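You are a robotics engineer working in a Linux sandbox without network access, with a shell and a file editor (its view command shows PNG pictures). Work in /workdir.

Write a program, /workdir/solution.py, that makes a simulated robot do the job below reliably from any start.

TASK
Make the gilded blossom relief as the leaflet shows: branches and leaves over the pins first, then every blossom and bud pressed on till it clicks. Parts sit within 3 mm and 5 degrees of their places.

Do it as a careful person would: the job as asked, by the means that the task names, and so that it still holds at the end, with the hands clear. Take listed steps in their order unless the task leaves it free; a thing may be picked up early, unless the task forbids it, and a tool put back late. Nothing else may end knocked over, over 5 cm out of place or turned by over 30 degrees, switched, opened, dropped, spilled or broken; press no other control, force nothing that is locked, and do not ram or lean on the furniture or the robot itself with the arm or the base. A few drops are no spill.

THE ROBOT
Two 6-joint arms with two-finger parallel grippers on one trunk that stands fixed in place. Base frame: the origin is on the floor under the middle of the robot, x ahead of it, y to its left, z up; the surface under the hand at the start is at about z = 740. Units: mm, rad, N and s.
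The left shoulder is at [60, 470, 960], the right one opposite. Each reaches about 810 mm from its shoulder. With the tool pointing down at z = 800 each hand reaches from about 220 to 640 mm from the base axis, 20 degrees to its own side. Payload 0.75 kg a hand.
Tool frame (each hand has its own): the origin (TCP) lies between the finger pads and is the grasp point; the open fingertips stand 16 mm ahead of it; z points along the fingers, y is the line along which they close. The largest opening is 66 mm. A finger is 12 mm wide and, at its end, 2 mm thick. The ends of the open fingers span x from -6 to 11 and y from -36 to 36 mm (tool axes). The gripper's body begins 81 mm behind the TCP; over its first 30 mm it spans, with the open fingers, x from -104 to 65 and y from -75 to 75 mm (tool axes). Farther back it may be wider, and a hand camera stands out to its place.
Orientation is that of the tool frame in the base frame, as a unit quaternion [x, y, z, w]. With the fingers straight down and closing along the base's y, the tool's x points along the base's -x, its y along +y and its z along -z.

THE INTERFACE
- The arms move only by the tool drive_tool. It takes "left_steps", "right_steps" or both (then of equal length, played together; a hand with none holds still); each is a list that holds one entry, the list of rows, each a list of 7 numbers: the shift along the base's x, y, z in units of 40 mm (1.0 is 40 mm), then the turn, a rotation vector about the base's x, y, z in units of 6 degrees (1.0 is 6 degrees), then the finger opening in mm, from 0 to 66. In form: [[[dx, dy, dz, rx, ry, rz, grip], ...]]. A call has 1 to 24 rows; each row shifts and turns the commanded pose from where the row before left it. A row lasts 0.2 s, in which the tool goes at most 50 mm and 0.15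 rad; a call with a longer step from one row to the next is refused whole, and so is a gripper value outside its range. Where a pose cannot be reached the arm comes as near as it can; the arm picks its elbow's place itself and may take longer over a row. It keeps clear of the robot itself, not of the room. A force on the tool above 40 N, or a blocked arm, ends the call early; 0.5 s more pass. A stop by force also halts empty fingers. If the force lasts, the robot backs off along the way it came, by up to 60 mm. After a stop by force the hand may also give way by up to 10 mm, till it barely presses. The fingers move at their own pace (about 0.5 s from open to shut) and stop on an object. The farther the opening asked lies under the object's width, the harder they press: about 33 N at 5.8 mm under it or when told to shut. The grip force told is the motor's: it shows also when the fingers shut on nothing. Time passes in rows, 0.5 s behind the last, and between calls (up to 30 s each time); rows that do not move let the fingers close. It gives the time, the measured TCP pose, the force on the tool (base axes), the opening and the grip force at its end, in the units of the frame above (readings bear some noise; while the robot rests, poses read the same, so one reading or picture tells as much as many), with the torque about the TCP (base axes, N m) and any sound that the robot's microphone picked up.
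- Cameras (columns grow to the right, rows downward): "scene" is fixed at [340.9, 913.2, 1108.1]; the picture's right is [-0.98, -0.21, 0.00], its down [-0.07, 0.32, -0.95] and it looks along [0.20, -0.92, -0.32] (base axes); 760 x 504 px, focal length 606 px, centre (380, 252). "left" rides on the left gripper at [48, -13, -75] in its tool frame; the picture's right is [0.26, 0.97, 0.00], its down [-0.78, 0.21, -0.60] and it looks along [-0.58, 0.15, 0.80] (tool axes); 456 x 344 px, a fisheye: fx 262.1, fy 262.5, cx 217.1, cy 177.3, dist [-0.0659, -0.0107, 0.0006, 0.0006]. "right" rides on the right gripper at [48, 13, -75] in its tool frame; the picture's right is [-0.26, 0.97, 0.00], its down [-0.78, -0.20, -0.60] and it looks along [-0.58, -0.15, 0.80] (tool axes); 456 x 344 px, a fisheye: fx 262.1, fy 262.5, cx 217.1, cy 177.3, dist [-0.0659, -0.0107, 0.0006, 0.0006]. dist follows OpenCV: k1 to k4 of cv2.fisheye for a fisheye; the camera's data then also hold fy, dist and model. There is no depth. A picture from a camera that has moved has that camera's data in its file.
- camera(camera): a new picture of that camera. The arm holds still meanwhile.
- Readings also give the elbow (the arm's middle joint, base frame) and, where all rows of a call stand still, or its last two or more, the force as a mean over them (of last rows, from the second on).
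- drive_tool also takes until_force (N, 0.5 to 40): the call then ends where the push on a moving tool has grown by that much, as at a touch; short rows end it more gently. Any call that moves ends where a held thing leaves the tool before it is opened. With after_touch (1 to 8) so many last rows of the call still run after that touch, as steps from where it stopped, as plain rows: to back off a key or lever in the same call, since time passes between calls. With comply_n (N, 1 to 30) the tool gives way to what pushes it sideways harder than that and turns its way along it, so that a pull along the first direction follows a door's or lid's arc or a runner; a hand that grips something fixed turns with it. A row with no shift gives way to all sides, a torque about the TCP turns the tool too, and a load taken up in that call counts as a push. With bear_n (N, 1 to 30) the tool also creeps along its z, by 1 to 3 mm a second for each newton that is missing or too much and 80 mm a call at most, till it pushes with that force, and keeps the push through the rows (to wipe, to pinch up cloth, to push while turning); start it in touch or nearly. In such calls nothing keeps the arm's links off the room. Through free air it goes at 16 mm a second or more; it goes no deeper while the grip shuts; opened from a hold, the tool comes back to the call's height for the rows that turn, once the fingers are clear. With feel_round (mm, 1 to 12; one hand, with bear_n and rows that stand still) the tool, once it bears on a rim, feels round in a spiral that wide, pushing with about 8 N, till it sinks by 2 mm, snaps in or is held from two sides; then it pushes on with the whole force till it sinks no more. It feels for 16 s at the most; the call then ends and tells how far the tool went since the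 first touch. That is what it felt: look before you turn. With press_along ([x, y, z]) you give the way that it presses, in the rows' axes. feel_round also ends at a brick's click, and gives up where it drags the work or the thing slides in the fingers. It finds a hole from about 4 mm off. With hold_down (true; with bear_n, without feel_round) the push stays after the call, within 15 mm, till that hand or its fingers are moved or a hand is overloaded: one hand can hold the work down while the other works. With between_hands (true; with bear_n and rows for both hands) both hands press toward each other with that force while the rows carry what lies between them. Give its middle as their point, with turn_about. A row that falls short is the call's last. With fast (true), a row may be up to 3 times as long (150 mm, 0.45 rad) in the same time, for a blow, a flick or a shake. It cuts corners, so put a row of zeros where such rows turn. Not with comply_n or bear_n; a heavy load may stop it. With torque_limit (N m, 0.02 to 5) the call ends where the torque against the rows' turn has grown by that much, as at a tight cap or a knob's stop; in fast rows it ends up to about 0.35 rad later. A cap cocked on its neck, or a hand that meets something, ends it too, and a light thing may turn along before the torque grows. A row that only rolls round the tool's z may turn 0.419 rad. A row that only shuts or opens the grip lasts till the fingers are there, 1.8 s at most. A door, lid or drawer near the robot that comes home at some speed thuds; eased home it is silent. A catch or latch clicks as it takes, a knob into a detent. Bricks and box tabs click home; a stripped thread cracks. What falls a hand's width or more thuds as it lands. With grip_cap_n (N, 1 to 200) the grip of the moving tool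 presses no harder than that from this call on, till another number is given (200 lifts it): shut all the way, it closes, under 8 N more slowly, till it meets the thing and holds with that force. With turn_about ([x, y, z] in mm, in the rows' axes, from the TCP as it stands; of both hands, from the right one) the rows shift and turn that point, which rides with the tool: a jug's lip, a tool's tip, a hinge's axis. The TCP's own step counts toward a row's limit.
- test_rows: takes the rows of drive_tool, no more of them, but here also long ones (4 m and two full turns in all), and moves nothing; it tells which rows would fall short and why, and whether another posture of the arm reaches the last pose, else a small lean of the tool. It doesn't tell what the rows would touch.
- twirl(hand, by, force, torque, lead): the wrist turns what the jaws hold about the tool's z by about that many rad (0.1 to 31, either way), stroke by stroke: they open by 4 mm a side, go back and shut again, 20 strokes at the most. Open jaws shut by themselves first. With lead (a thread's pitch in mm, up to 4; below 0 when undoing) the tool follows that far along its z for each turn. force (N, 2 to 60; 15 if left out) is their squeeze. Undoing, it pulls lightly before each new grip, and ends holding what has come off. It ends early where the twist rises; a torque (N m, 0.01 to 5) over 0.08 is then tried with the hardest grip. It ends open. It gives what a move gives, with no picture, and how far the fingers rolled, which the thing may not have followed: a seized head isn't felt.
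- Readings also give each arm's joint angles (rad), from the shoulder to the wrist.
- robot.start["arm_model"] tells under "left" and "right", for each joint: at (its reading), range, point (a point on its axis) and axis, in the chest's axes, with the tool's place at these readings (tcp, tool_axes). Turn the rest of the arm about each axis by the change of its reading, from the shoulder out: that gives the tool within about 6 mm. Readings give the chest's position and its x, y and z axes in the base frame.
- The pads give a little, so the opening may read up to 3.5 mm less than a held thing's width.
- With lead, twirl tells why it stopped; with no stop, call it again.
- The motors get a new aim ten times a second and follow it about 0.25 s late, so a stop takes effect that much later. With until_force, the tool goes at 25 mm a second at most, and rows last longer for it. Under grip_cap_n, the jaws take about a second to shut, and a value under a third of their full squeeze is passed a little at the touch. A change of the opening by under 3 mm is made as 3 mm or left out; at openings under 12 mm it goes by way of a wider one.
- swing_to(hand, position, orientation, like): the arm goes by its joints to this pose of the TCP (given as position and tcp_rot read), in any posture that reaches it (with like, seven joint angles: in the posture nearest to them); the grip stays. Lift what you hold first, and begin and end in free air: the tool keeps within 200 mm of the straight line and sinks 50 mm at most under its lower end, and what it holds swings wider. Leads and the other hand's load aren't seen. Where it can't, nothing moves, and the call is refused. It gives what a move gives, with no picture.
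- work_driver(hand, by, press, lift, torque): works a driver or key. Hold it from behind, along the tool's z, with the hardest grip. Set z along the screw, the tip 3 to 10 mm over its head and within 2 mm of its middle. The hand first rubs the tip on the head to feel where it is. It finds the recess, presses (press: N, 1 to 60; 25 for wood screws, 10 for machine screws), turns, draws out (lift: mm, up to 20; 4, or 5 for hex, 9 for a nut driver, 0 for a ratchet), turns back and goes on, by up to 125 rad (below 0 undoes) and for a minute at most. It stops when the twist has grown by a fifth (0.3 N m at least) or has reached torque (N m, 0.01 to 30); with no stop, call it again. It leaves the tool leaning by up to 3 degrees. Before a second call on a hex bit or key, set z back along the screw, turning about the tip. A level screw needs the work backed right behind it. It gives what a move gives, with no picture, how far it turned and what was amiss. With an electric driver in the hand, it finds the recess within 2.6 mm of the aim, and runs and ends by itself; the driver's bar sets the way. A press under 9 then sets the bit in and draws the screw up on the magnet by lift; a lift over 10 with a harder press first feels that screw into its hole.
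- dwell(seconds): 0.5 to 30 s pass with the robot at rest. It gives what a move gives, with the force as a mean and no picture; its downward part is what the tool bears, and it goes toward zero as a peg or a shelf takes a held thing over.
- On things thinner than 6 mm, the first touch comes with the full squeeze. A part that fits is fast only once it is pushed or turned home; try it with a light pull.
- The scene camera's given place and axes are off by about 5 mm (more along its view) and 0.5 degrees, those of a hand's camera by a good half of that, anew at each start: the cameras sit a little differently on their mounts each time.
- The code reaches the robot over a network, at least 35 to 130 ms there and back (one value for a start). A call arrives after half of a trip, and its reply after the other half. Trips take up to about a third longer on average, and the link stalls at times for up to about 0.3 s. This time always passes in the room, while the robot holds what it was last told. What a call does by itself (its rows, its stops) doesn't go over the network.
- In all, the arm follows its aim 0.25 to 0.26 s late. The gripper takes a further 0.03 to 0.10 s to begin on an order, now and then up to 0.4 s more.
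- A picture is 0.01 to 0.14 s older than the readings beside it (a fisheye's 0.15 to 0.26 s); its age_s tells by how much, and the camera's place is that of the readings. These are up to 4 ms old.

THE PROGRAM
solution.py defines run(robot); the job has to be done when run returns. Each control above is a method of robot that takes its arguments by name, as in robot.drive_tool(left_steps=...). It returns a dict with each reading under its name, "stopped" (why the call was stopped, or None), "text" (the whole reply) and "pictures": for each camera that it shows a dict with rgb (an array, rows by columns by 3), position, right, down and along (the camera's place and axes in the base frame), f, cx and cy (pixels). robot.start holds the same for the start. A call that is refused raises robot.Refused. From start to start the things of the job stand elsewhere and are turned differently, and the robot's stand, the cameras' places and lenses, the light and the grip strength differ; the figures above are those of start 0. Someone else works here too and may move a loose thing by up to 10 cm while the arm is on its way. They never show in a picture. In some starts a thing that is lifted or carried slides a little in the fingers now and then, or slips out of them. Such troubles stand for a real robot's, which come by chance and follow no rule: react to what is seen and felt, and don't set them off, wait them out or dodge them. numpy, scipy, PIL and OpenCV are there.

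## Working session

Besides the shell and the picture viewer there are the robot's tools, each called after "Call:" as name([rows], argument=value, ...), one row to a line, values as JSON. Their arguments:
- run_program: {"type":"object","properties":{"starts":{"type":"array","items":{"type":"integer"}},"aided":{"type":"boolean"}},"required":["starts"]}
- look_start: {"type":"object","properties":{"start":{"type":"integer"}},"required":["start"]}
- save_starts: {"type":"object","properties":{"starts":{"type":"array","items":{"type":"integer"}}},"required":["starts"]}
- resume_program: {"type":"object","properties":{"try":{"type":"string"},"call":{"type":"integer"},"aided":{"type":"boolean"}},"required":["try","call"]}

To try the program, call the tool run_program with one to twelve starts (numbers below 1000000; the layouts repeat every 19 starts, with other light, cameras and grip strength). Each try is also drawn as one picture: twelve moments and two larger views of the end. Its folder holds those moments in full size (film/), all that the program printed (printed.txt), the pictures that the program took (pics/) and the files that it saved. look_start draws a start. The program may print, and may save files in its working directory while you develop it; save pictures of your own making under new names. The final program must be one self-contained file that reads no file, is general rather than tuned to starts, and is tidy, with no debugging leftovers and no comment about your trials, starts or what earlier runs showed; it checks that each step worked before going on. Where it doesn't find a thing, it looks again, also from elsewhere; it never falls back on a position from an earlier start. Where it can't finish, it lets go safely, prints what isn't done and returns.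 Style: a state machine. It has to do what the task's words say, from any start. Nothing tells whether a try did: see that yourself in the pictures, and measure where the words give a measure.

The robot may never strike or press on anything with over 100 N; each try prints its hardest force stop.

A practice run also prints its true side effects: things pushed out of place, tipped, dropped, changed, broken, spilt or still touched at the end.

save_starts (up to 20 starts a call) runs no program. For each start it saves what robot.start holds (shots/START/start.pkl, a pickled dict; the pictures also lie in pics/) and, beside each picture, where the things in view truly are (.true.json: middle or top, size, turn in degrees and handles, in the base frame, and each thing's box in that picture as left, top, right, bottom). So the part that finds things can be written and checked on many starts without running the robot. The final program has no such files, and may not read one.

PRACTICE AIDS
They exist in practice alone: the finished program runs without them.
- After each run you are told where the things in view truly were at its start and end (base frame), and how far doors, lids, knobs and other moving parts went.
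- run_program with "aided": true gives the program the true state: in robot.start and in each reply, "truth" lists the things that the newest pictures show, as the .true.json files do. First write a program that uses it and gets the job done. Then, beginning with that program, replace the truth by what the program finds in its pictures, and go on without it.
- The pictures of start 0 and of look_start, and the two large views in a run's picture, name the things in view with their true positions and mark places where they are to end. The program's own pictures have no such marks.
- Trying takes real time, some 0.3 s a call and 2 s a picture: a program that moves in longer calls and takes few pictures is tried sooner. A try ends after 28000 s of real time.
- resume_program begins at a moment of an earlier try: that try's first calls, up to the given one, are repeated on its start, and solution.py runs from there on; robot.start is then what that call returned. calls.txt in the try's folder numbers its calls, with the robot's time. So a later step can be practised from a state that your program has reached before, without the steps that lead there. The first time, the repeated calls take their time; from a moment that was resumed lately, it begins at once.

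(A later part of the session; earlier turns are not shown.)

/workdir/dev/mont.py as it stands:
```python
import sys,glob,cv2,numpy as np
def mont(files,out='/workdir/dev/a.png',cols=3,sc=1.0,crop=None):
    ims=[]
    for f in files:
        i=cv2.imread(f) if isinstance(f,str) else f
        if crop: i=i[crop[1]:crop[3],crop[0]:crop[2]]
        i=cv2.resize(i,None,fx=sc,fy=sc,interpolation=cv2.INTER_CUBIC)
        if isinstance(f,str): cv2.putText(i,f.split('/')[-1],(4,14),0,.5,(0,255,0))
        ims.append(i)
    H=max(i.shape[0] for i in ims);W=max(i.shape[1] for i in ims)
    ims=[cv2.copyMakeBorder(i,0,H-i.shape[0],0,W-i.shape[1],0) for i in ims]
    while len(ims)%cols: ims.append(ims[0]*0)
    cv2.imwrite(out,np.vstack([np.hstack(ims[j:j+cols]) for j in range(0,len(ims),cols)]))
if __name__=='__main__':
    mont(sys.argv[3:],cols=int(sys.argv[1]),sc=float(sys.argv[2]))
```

View /workdir/dev/a.png

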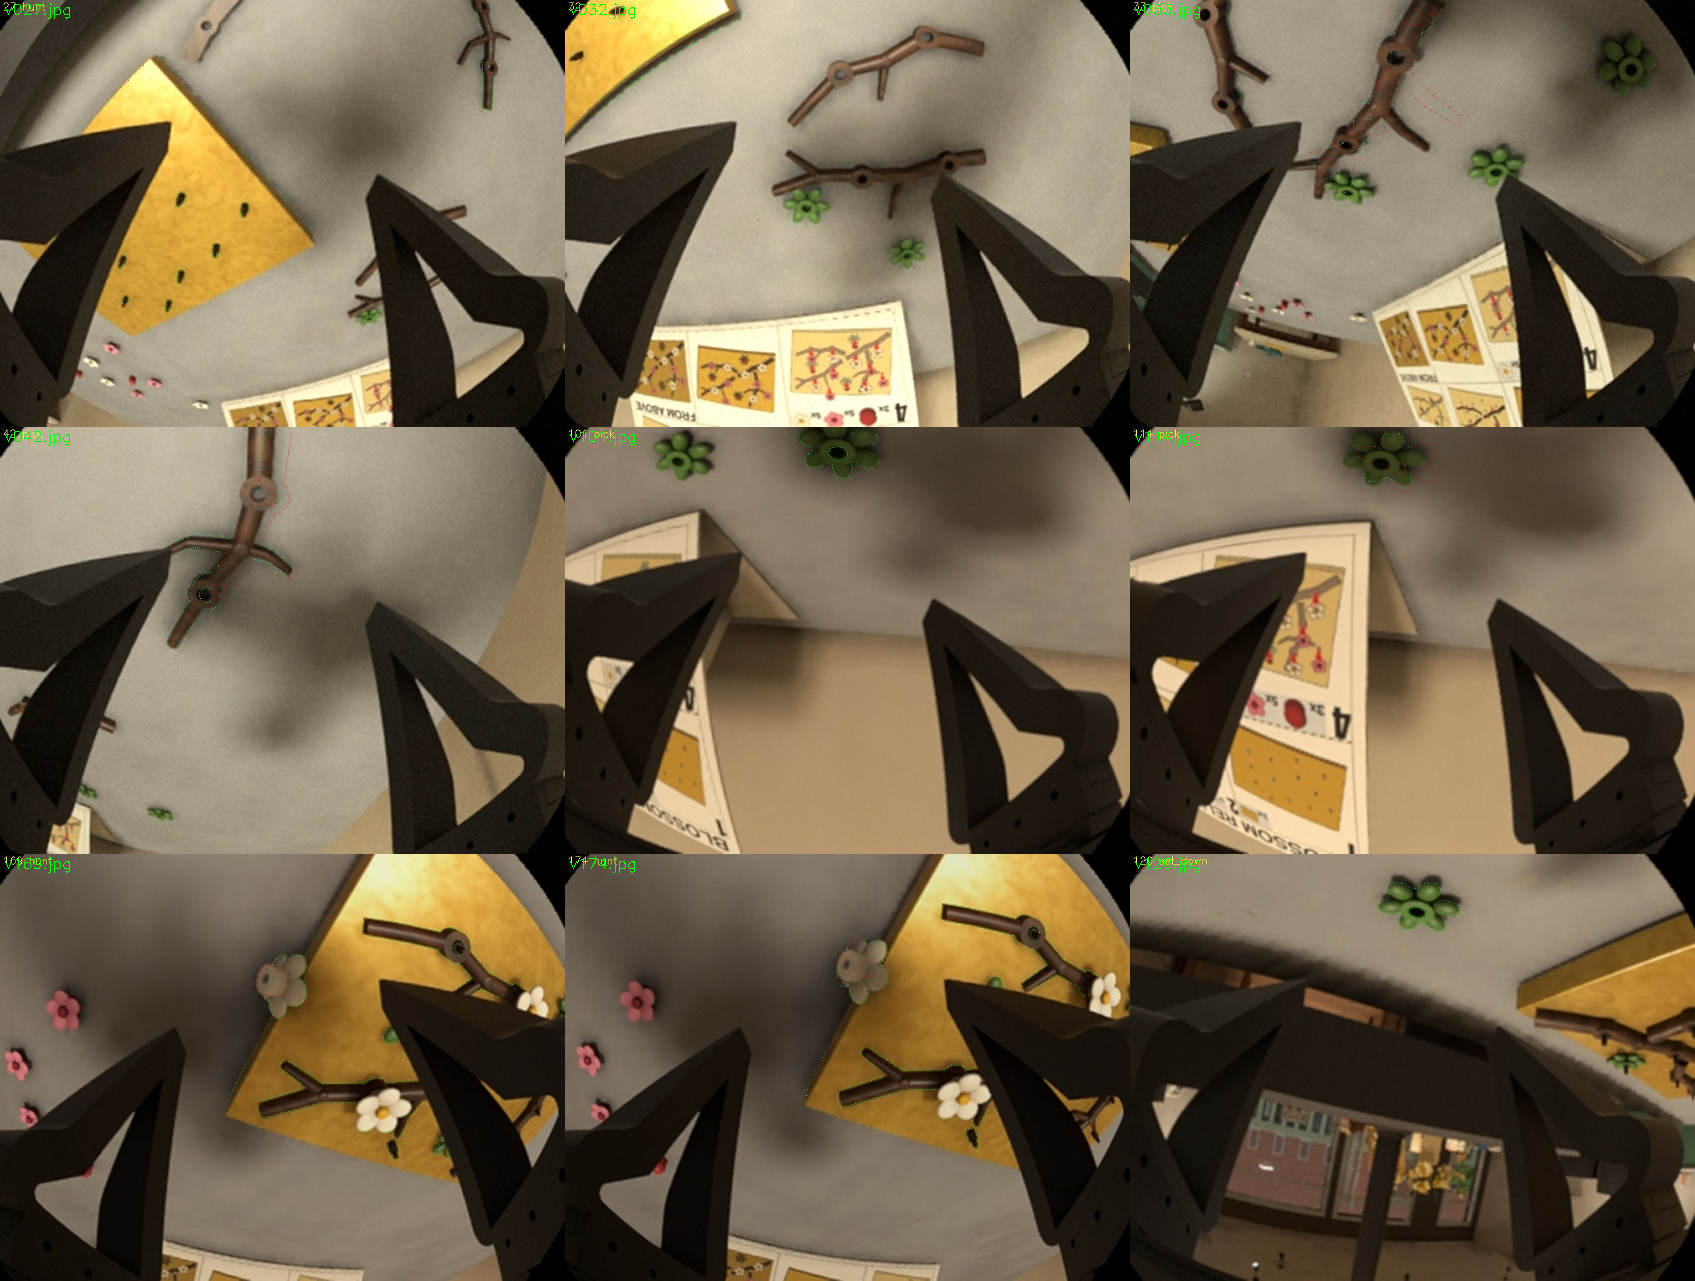

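```bash
cd /workdir/dev; cat > ev <<'EOF'
#!/bin/bash
# events round drops
grep -E "INJECT|fallen .* 25:|ADDED|^PICK.*(lean|upright)|landing|refit False|settle failed|^(SEARCH|REOPEN|PRESS_HOME|WITHDRAW|TWIST)|#.*(drive_tool).*(reach|force|left the)" /workdir/runs/$1/trace.txt | sed -E 's/ \| .*//; s/\[0.0 0.0 0.0 0.0 0.0 0.0\]//; s/ z \[.*//; s/( rosette| blossom| branch|tumbled )//g; s/floor //; s/ \[[-0-9. ]*\]$//' | awk '/landing/{l=$0;next} {if(l)print l; l=""; print}' | cut -c1-${2:-130}
EOF
./ev 024_start3 | tail -42; echo; ./ev 024_start5 | tail -12; echo;  ./ev 024_start6 | tail -14
```

```text
  v91 fallen leaf 25: 0.96 177 [457 297 10] lean 179
  ADDED leaf [457.5 296.6 742.3] lean 179 0.0  TRUE leaf [450.0, 305.0, 744.0] tilt 180
PICK #551 t808 sb3 left leaf [457 297 738] tilt 38 -> upright lean 179 w 37 cost 36.9
    landing [435 275 738] n 1 tilt 63 lean 78
  v96 fallen leaf 25: 0.90 77 [427 267 16] lean 90
  ADDED leaf [422.6 264.4 756.4] lean 90 0.0  TRUE leaf [416.0, 273.0, 757.0] tilt 90
PICK #583 t873 sb4 left leaf [423 264 738] tilt 25 -> upright lean 90 w 37 cost 2.8
    landing [435 275 738] n 1 tilt 54 lean 12
  v101 fallen leaf 25: 0.96 180 [437 276 12] lean 176
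  ADDED leaf [437.6 275.8 742.9] lean 176 0.0  TRUE leaf [430.0, 285.0, 744.0] tilt 0
PICK #616 t926 sb5 left leaf [438 276 738] tilt 38 -> upright lean 176 w 37 cost 34.6
    landing [485 300 738] n 1 tilt 62 lean 72
  v106 fallen leaf 25: 0.96 168 [487 301 10] lean 179
  ADDED leaf [487.3 300.4 742.6] lean 179 0.0  TRUE leaf [479.0, 310.0, 744.0] tilt 180
PICK #649 t981 sb6 left leaf [487 300 738] tilt 38 -> upright lean 179 w 37 cost 36.9
    landing [485 350 738] n 1 tilt 61 lean 81
  v111 fallen leaf 25: 0.93 98 [484 362 17] lean 90
  ADDED leaf [483.7 367.3 756.3] lean 90 0.0  TRUE leaf [475.0, 375.0, 757.0] tilt 90
PICK #679 t1030 sb7 left leaf [484 367 738] tilt 25 -> upright lean 90 w 37 cost 4.9
    landing [485 375 738] n 1 tilt 42 lean 24
  v116 fallen leaf 25: 0.97 185 [487 378 13] lean 176
  ADDED leaf [488.3 377.6 742.9] lean 176 0.0  TRUE leaf [479.0, 386.0, 744.0] tilt 0
PICK #712 t1077 sb8 left leaf [488 378 738] tilt 38 -> upright lean 176 w 37 cost 34.6
    landing [510 400 738] n 1 tilt 60 lean 78
  v121 fallen leaf 25: 0.96 179 [507 388 11] lean 180
  ADDED leaf [508.1 388.5 742.5] lean 180 0.0  TRUE leaf [499.0, 397.0, 744.0] tilt 180
PICK #742 t1126 sb9 left leaf [508 388 738] tilt 38 -> upright lean 180 w 37 cost 36.9
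    landing [485 425 738] n 1 tilt 60 lean 81
  v126 fallen leaf 25: 0.95 113 [478 437 20] lean 90
  ADDED leaf [477.0 441.7 757.4] lean 90 0.0  TRUE leaf [467.0, 449.0, 757.0] tilt 90
PICK #778 t1197 sb10 left leaf [477 442 738] tilt 25 -> upright lean 90 w 37 cost 6.7
    landing [485 425 738] n 1 tilt 55 lean 12
  v131 fallen leaf 25: 0.96 185 [487 427 12] lean 176
  ADDED leaf [487.8 426.8 743.0] lean 176 0.0  TRUE leaf [477.0, 435.0, 744.0] tilt 0
PICK #807 t1242 sb11 left leaf [488 427 738] tilt 38 -> upright lean 176 w 37 cost 34.6
    landing [485 450 738] n 1 tilt 64 lean 75
  v136 fallen leaf 25: 0.96 178 [483 459 12] lean 179
  ADDED leaf [483.9 459.4 742.6] lean 179 0.0  TRUE leaf [473.0, 470.0, 758.0] tilt 109
PICK #837 t1288 sb12 left leaf [484 459 738] tilt 38 -> upright lean 179 w 37 cost 34.5
    landing [485 500 738] n 1 tilt 64 lean 78
  v141 fallen leaf 25: 0.93 88 [489 485 18] lean 91
  ADDED leaf [486.5 480.6 756.5] lean 91 0.0  TRUE leaf [476.0, 489.0, 757.0] tilt 90

INJECT thick [428 46 861] lean 24 panel
  v36 fallen thick 25: 0.94 264 [429 47 31] lean 88
  ADDED thick [434.3 48.2 770.6] lean 88 20.0 panel TRUE thick [429.0, 58.0, 772.0] tilt 90
PICK #188 t269 sb1 left thick [434 48 760] tilt 25 -> upright lean 88 w 9 cost 6.2
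WITHDRAW #271 t364 sb0
WITHDRAW #304 t395 sb1
PICK #323 t416 sb4 right thick [439 40 750] tilt 38 -> upright lean 88 w 9 cost 8.5
WITHDRAW #367 t473 sb5
WITHDRAW #425 t536 sb8
WITHDRAW #449 t559 sb10
WITHDRAW #482 t591 sb12
WITHDRAW #508 t615 sb13

SEARCH #50 t91 sb0
INJECT leaf [363 -27 830] lean 8 panel
  v74 fallen leaf 25: 0.89 172 [378 -27 29] lean 175
  ADDED leaf [377.6 -26.7 765.0] lean 175 20.0 panel TRUE leaf [375.0, -26.0, 764.0] tilt 0
PICK #413 t534 sb1 right leaf [378 -27 760] tilt 38 -> upright lean 175 w 37 cost 37.0
PICK #418 t553 sb2 left leaf [378 -25 760] tilt 44 -> [410 175] lean 175 w 37 cost 48.8
```

```bash
cd /workdir/dev; sed -n '/INJECT thick/,$p' ../runs/024_start5/trace.txt | head -24 | cut -c1-150;  sed -n '/INJECT leaf/,$p' ../runs/024_start6/trace.txt | head -24 | cut -c1-150; cat off.py; cd ../runs; python3 ../dev/mont.py 3 0.62 024_start3/v091.jpg 024_start3/v101.jpg 024_start3/v096.jpg 024_start5/v036.jpg 024_start5/v037.jpg 024_start6/v074.jpg
```

```text
INJECT thick branch [428 46 861] lean 24 panel
RECOVER #182 t258 sb0
HUNT #182 t258 sb1
  v35 fallen thick branch 200: 0.94 242 [435 65 33] lean 102 | 0.93 238 [434 65 34] lean 98 | 0.94 235 [435 65 32] lean 97
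  v36 fallen thick branch 25: 0.94 264 [429 47 31] lean 88 | 0.90 270 [435 65 32] lean 98 | 0.91 268 [425 62 36] lean 81
  ADDED tumbled thick branch [434.3 48.2 770.6] lean 88 floor 20.0 panel TRUE thick branch [429.0, 58.0, 772.0] tilt 90 z [700.0, 845.0]
PLAN_PULL #188 t269 sb1
PICK #188 t269 sb1 left thick branch [434 48 760] tilt 25 -> upright lean 88 w 9 cost 6.2
  v37 refit True 0.88 220 [-2.6 -2.2 -0.8 1.4 -0.1 -1.3]
  v38 refit True 0.80 263 [-2.9 -2.6 -0.5 3.2 -7.3 -8.9]
PLAN_PULL #194 t278 sb2
CHOOSE #194 t278 sb2
PICK #194 t278 sb2 left long branch [602 342 740] tilt 25 -> long branch at (48, 29)
  v39 refit True 0.95 352 [-0.4 0.6 -0.7 6.7 1.2 -1.5]
  v40 refit True 0.81 240 [0.3 0.0 0.1 0.6 -0.1 -0.8]
    shut 10.1
CARRY #204 t290 sb2
ALIGN #207 t297 sb2
  v41 held 0.89 227 w10.1 [1.1 0.1 0.0 -0.1 1.3 -0.4]
  v42 held 0.86 220 w10.1 [0.1 0.2 0.0 -0.0 0.1 -0.1]
INSERT #212 t300 sb2
FASTEN #227 t317 sb2
  v43 held 0.82 206 w10.1 [0.4 -0.3 -0.1 0.0 0.0 -0.0]
  v43 panel True 0.72 97 [359.4 -31.4 739.9 -92.6] [0.1 0.0 0.2 0.4 -0.3 0.2] 
INJECT leaf rosette [363 -27 830] lean 8 panel
RECOVER #407 t522 sb0
HUNT #407 t522 sb1
  v73 fallen leaf rosette 200: 0.90 104 [377 -27 29] lean 175 | 0.90 104 [377 -27 29] lean 175 | 0.90 103 [377 -27 30] lean 175
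  v74 fallen leaf rosette 25: 0.89 172 [378 -27 29] lean 175 | 0.89 171 [377 -27 29] lean 175 | 0.89 170 [377 -27 29] lean 175
  ADDED tumbled leaf rosette [377.6 -26.7 765.0] lean 175 floor 20.0 panel TRUE leaf rosette [375.0, -26.0, 764.0] tilt 0 z [760.0, 768.0]
PLAN_PULL #413 t534 sb1
PICK #413 t534 sb1 right leaf rosette [378 -27 760] tilt 38 -> upright lean 175 w 37 cost 37.0
  v75 refit True 0.85 167 [5.8 1.7 -0.2 0.6 1.9 -0.2]
PLAN_PULL #418 t553 sb2
PICK #418 t553 sb2 left tumbled leaf rosette [378 -25 760] tilt 44 -> [410 175] lean 175 w 37 cost 48.8
  v76 refit True 0.70 118 [-2.1 1.7 0.1 0.8 -4.8 0.2]
PLAN_PULL #423 t570 sb3
CHOOSE #423 t570 sb3
PICK #423 t570 sb3 left leaf rosette [665 224 741] tilt 25 -> leaf rosette at (85, 0)
  v77 refit True 0.92 170 [0.0 0.0 -0.1 2.2 3.4 -0.1]
  v78 refit True 0.87 187 [-0.1 0.2 0.1 0.2 0.3 -0.7]
    shut 35.4
    shut 35.4
    shut 33.0
CARRY #443 t595 sb3
ALIGN #445 t601 sb3
  v79 held 0.98 212 w33.0 [-1.8 -1.2 -0.1 0.7 0.2 -2.1]
  v80 held 0.97 203 w33.0 [-0.0 -0.1 0.1 0.0 -0.1 -0.1]
"""offline helpers over recorded runs"""
import glob,os,re
from tracer import *
from rec import load
def all_runs(prefix): return [d.split('/')[-1] for d in sorted(glob.glob('/workdir/runs/%s*'%prefix),key=lambda d:int(d.split('start')[1]))]
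def fits(run): return pickle.load(open(folder(run)+'/fits.pkl','rb'))[0]
def picture(log,f):
    for c in (f['call']-1,f['call']-2,f['call']):
        if log[c][0]=='camera':
            p=Picture(list(log[c][2]['pictures'].values())[0]); p.side=log[c][1]['camera']; p.hide((finger_solids(f['opening']),f['fingers']),3); return p
KN={k.name:k for k in KINDS}
PL=Scene([]).places
def relief_of(f,skip=None,snap=False):
    def sn(p,q): return p.pose@frame(rz(0 if p.kind in BRANCHES else yaw_of(q))) if snap else q
    return PANEL.solids+[s for i,(p,q) in enumerate(zip(PL,f['filled'])) if q is not None and i!=skip for s in moved(p.kind.solids,sn(p,q))]
```

View /workdir/dev/a.png

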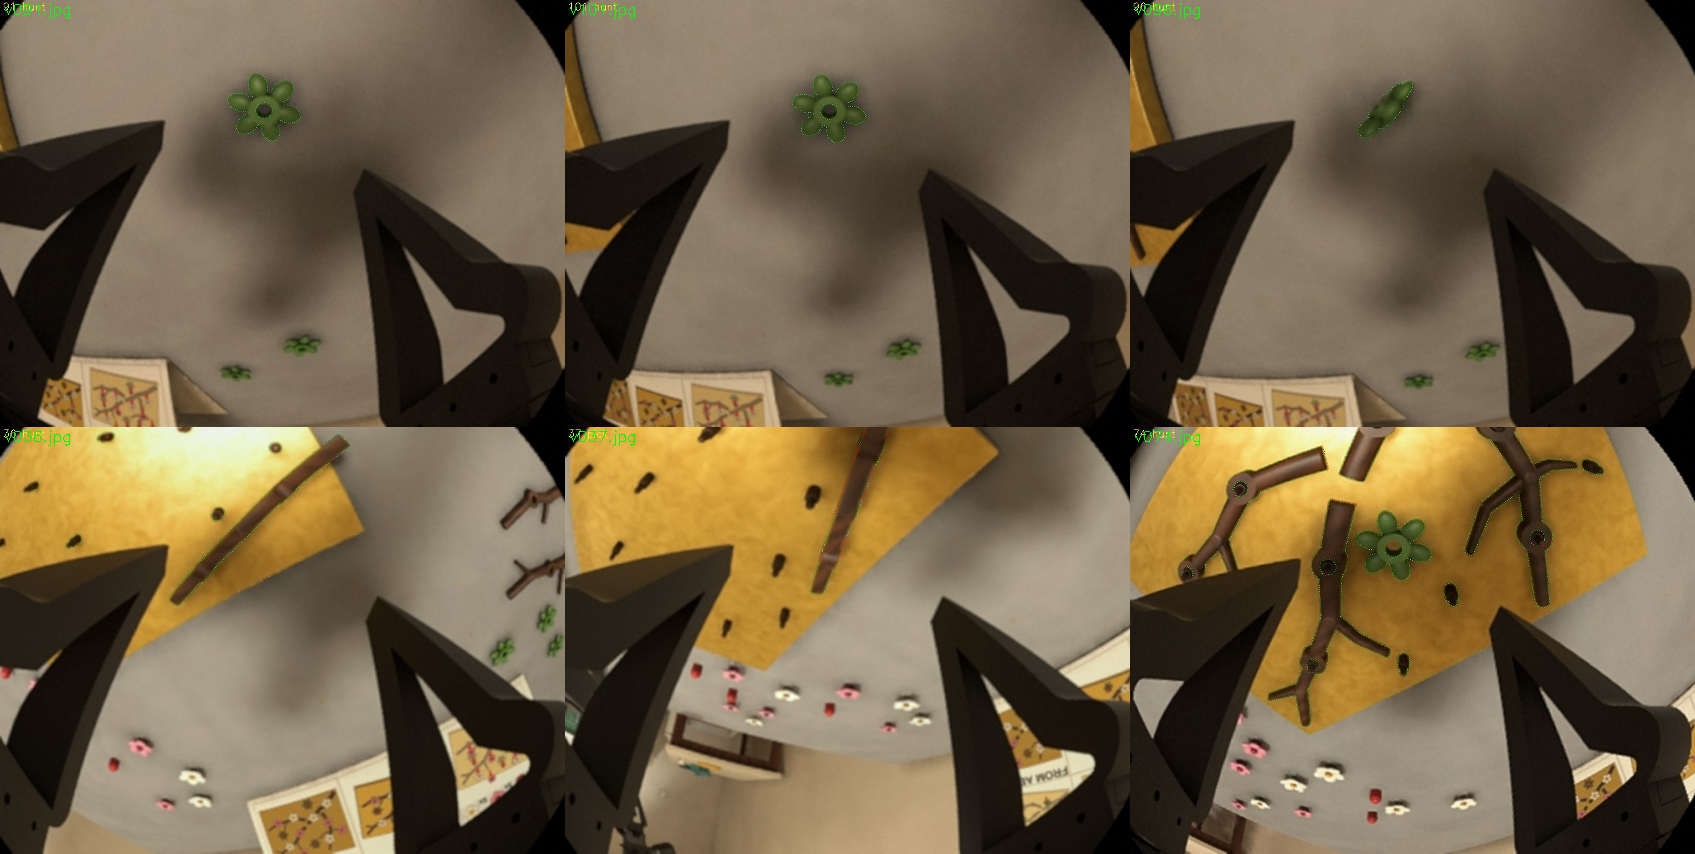

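```bash
cd /workdir/dev; ./ev 024_start7 | grep -v fallen | tail -12; echo; ./ev 024_start10 | tail -22; echo;  ./ev 024_start11 | tail -24; for s in 0 1 3 5 6 7 10 11; do grep -hE "refit False|reach|force|settle failed" ../runs/024_start$s/trace.txt | cut -c1-80 | sed 's/\[0.0 0.0 .*//' | tr '\n' ';' | cut -c1-400; echo; done
```

```text
    landing [485 275 742] n 1 tilt 62 lean 78
   #564 drive_tool stopped in row 21 (left hand): the held thing left the tool; the commanded pose is now the measured one
  ADDED leaf [571.2 471.8 746.2] lean 179 0.0  TRUE leaf [539.0, 430.0, 759.0] tilt 50
PICK #571 t837 sb10 left leaf [571 472 742] tilt 38 -> upright lean 179 w 37 cost 36.9
    landing [510 500 742] n 1 tilt 60 lean 81
  ADDED leaf [496.3 532.2 746.3] lean 178 0.0  TRUE leaf [494.0, 533.0, 744.0] tilt 180
PICK #602 t886 sb11 left leaf [496 532 742] tilt 38 -> upright lean 178 w 37 cost 36.9
    landing [485 475 742] n 1 tilt 61 lean 81
  ADDED leaf [469.8 461.9 761.1] lean 90 0.0  TRUE leaf [469.0, 463.0, 757.0] tilt 90
PICK #633 t945 sb12 left leaf [470 462 742] tilt 25 -> upright lean 90 w 37 cost 2.8
    landing [485 450 742] n 1 tilt 54 lean 12
  ADDED leaf [485.4 451.9 746.5] lean 176 0.0  TRUE leaf [483.0, 452.0, 744.0] tilt 0

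  ADDED white [306.0 -450.6 751.0] lean 0 0.0  TRUE white [301.0, -451.0, 747.0] tilt 180
  v296 refit False 0.53 80 
  v298 fallen white 25: 0.80 110 [306 -451 -10] lean 0
  ADDED white [306.1 -450.7 751.0] lean 0 0.0  TRUE white [301.0, -451.0, 747.0] tilt 180
  v299 refit False 0.55 83 
  v301 fallen white 25: 0.78 108 [306 -451 -10] lean 1
  ADDED white [305.8 -450.6 751.0] lean 0 0.0  TRUE white [301.0, -451.0, 747.0] tilt 180
  v302 refit False 0.21 32 
  v304 fallen white 25: 0.79 109 [306 -451 -10] lean 0
  ADDED white [305.9 -450.6 751.0] lean 0 0.0  TRUE white [301.0, -451.0, 747.0] tilt 180
  v306 refit False 0.32 63 
  v308 fallen white 25: 0.80 112 [305 -450 -10] lean 1
  ADDED white [305.4 -450.4 751.0] lean 0 0.0  TRUE white [301.0, -451.0, 747.0] tilt 180
  v309 refit False 0.20 30 
  v311 fallen white 25: 0.81 113 [306 -451 -10] lean 1
  ADDED white [305.7 -450.8 751.0] lean 0 0.0  TRUE white [301.0, -451.0, 747.0] tilt 180
  v313 refit False 0.39 75 
  v315 fallen white 25: 0.80 113 [306 -450 -11] lean 1
  ADDED white [305.9 -450.4 751.0] lean 0 0.0  TRUE white [301.0, -451.0, 747.0] tilt 180
  v316 refit False 0.50 75 
  v318 fallen white 25: 0.79 108 [306 -451 -10] lean 1
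  ADDED white [305.7 -450.7 751.0] lean 0 0.0  TRUE white [301.0, -451.0, 747.0] tilt 180

  v236 refit False 0.51 90 
  v238 fallen pink 25: 0.71 89 [443 -330 -9] lean 0
  ADDED pink [442.6 -329.7 751.9] lean 0 0.0  TRUE pink [452.0, -332.0, 747.0] tilt 180
  v240 refit False 0.44 75 
  v242 fallen pink 25: 0.71 89 [442 -330 -9] lean 1
  ADDED pink [442.1 -330.2 751.9] lean 0 0.0  TRUE pink [452.0, -332.0, 747.0] tilt 180
  v244 refit False 0.34 60 
  v246 fallen pink 25: 0.72 89 [443 -330 -9] lean 1
  ADDED pink [442.7 -329.9 751.9] lean 0 0.0  TRUE pink [452.0, -332.0, 747.0] tilt 180
  v248 refit False 0.46 77 
  v250 fallen pink 25: 0.72 88 [442 -330 -9] lean 1
  ADDED pink [442.1 -329.7 751.9] lean 0 0.0  TRUE pink [452.0, -332.0, 747.0] tilt 180
  v252 refit False 0.45 75 
  v254 fallen pink 25: 0.75 94 [443 -330 -9] lean 0
  ADDED pink [442.7 -329.7 751.9] lean 0 0.0  TRUE pink [452.0, -332.0, 747.0] tilt 180
  v256 refit False 0.44 75 
  v258 fallen pink 25: 0.72 91 [443 -330 -9] lean 0
  ADDED pink [442.6 -329.9 751.9] lean 0 0.0  TRUE pink [452.0, -332.0, 747.0] tilt 180
  v260 refit False 0.35 61 
  v262 fallen pink 25: 0.72 91 [443 -330 -9] lean 1
  ADDED pink [442.6 -329.8 751.8] lean 0 0.0  TRUE pink [452.0, -332.0, 747.0] tilt 180
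  v264 refit False 0.46 79 
  v266 fallen pink 25: 0.75 94 [443 -330 -9] lean 1
  ADDED pink [442.6 -329.7 751.8] lean 0 0.0  TRUE pink [452.0, -332.0, 747.0] tilt 180
  v33 refit False 0.14 56 ;  v42 refit False 0.37 159 ;  v51 refit False 0.11 37 ;

    settle failed [0.2 2.4 4.3] False [5.1 12.1 -3.4];  v101 refit False 0.64 87 ;  v114 refit False 0.18 30 ;  v120 refit False 0.71 109 ;  v285 refit False 0.28 41 ;




  v74 refit False 0.47 75 ;  v78 refit False 0.48 77 ;

  v160 refit False 0.32 68 ;  v168 refit False 0.41 126 ;  v176 refit False 0.53 91 ;  v229 refit False 0.27 55 ;  v233 refit False 0.20 42 ;  v239 refit False 0.21 32 ;  v277 refit False 0.41 79 ;  v280 refit False 0.55 81 ;  v284 refit False 0.33 63 ;  v287 refit False 0.54 81 ;  v290 refit False 0.46 70 ;  v293 refit False 0.47 72 ;  v296 refit False 0.53 80 ;  v299 refit False 0.55 83 ;  v302 

  v99 refit False 0.16 30 ;  v118 refit False 0.17 32 ;  v127 refit False 0.19 35 ;  v205 refit False 0.47 81 ;  v216 refit False 0.47 80 ;  v220 refit False 0.46 78 ;  v224 refit False 0.48 80 ;  v228 refit False 0.43 72 ;  v232 refit False 0.46 78 ;  v236 refit False 0.51 90 ;  v240 refit False 0.44 75 ;  v244 refit False 0.34 60 ;  v248 refit False 0.46 77 ;  v252 refit False 0.45 75 ;  v256 re
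```

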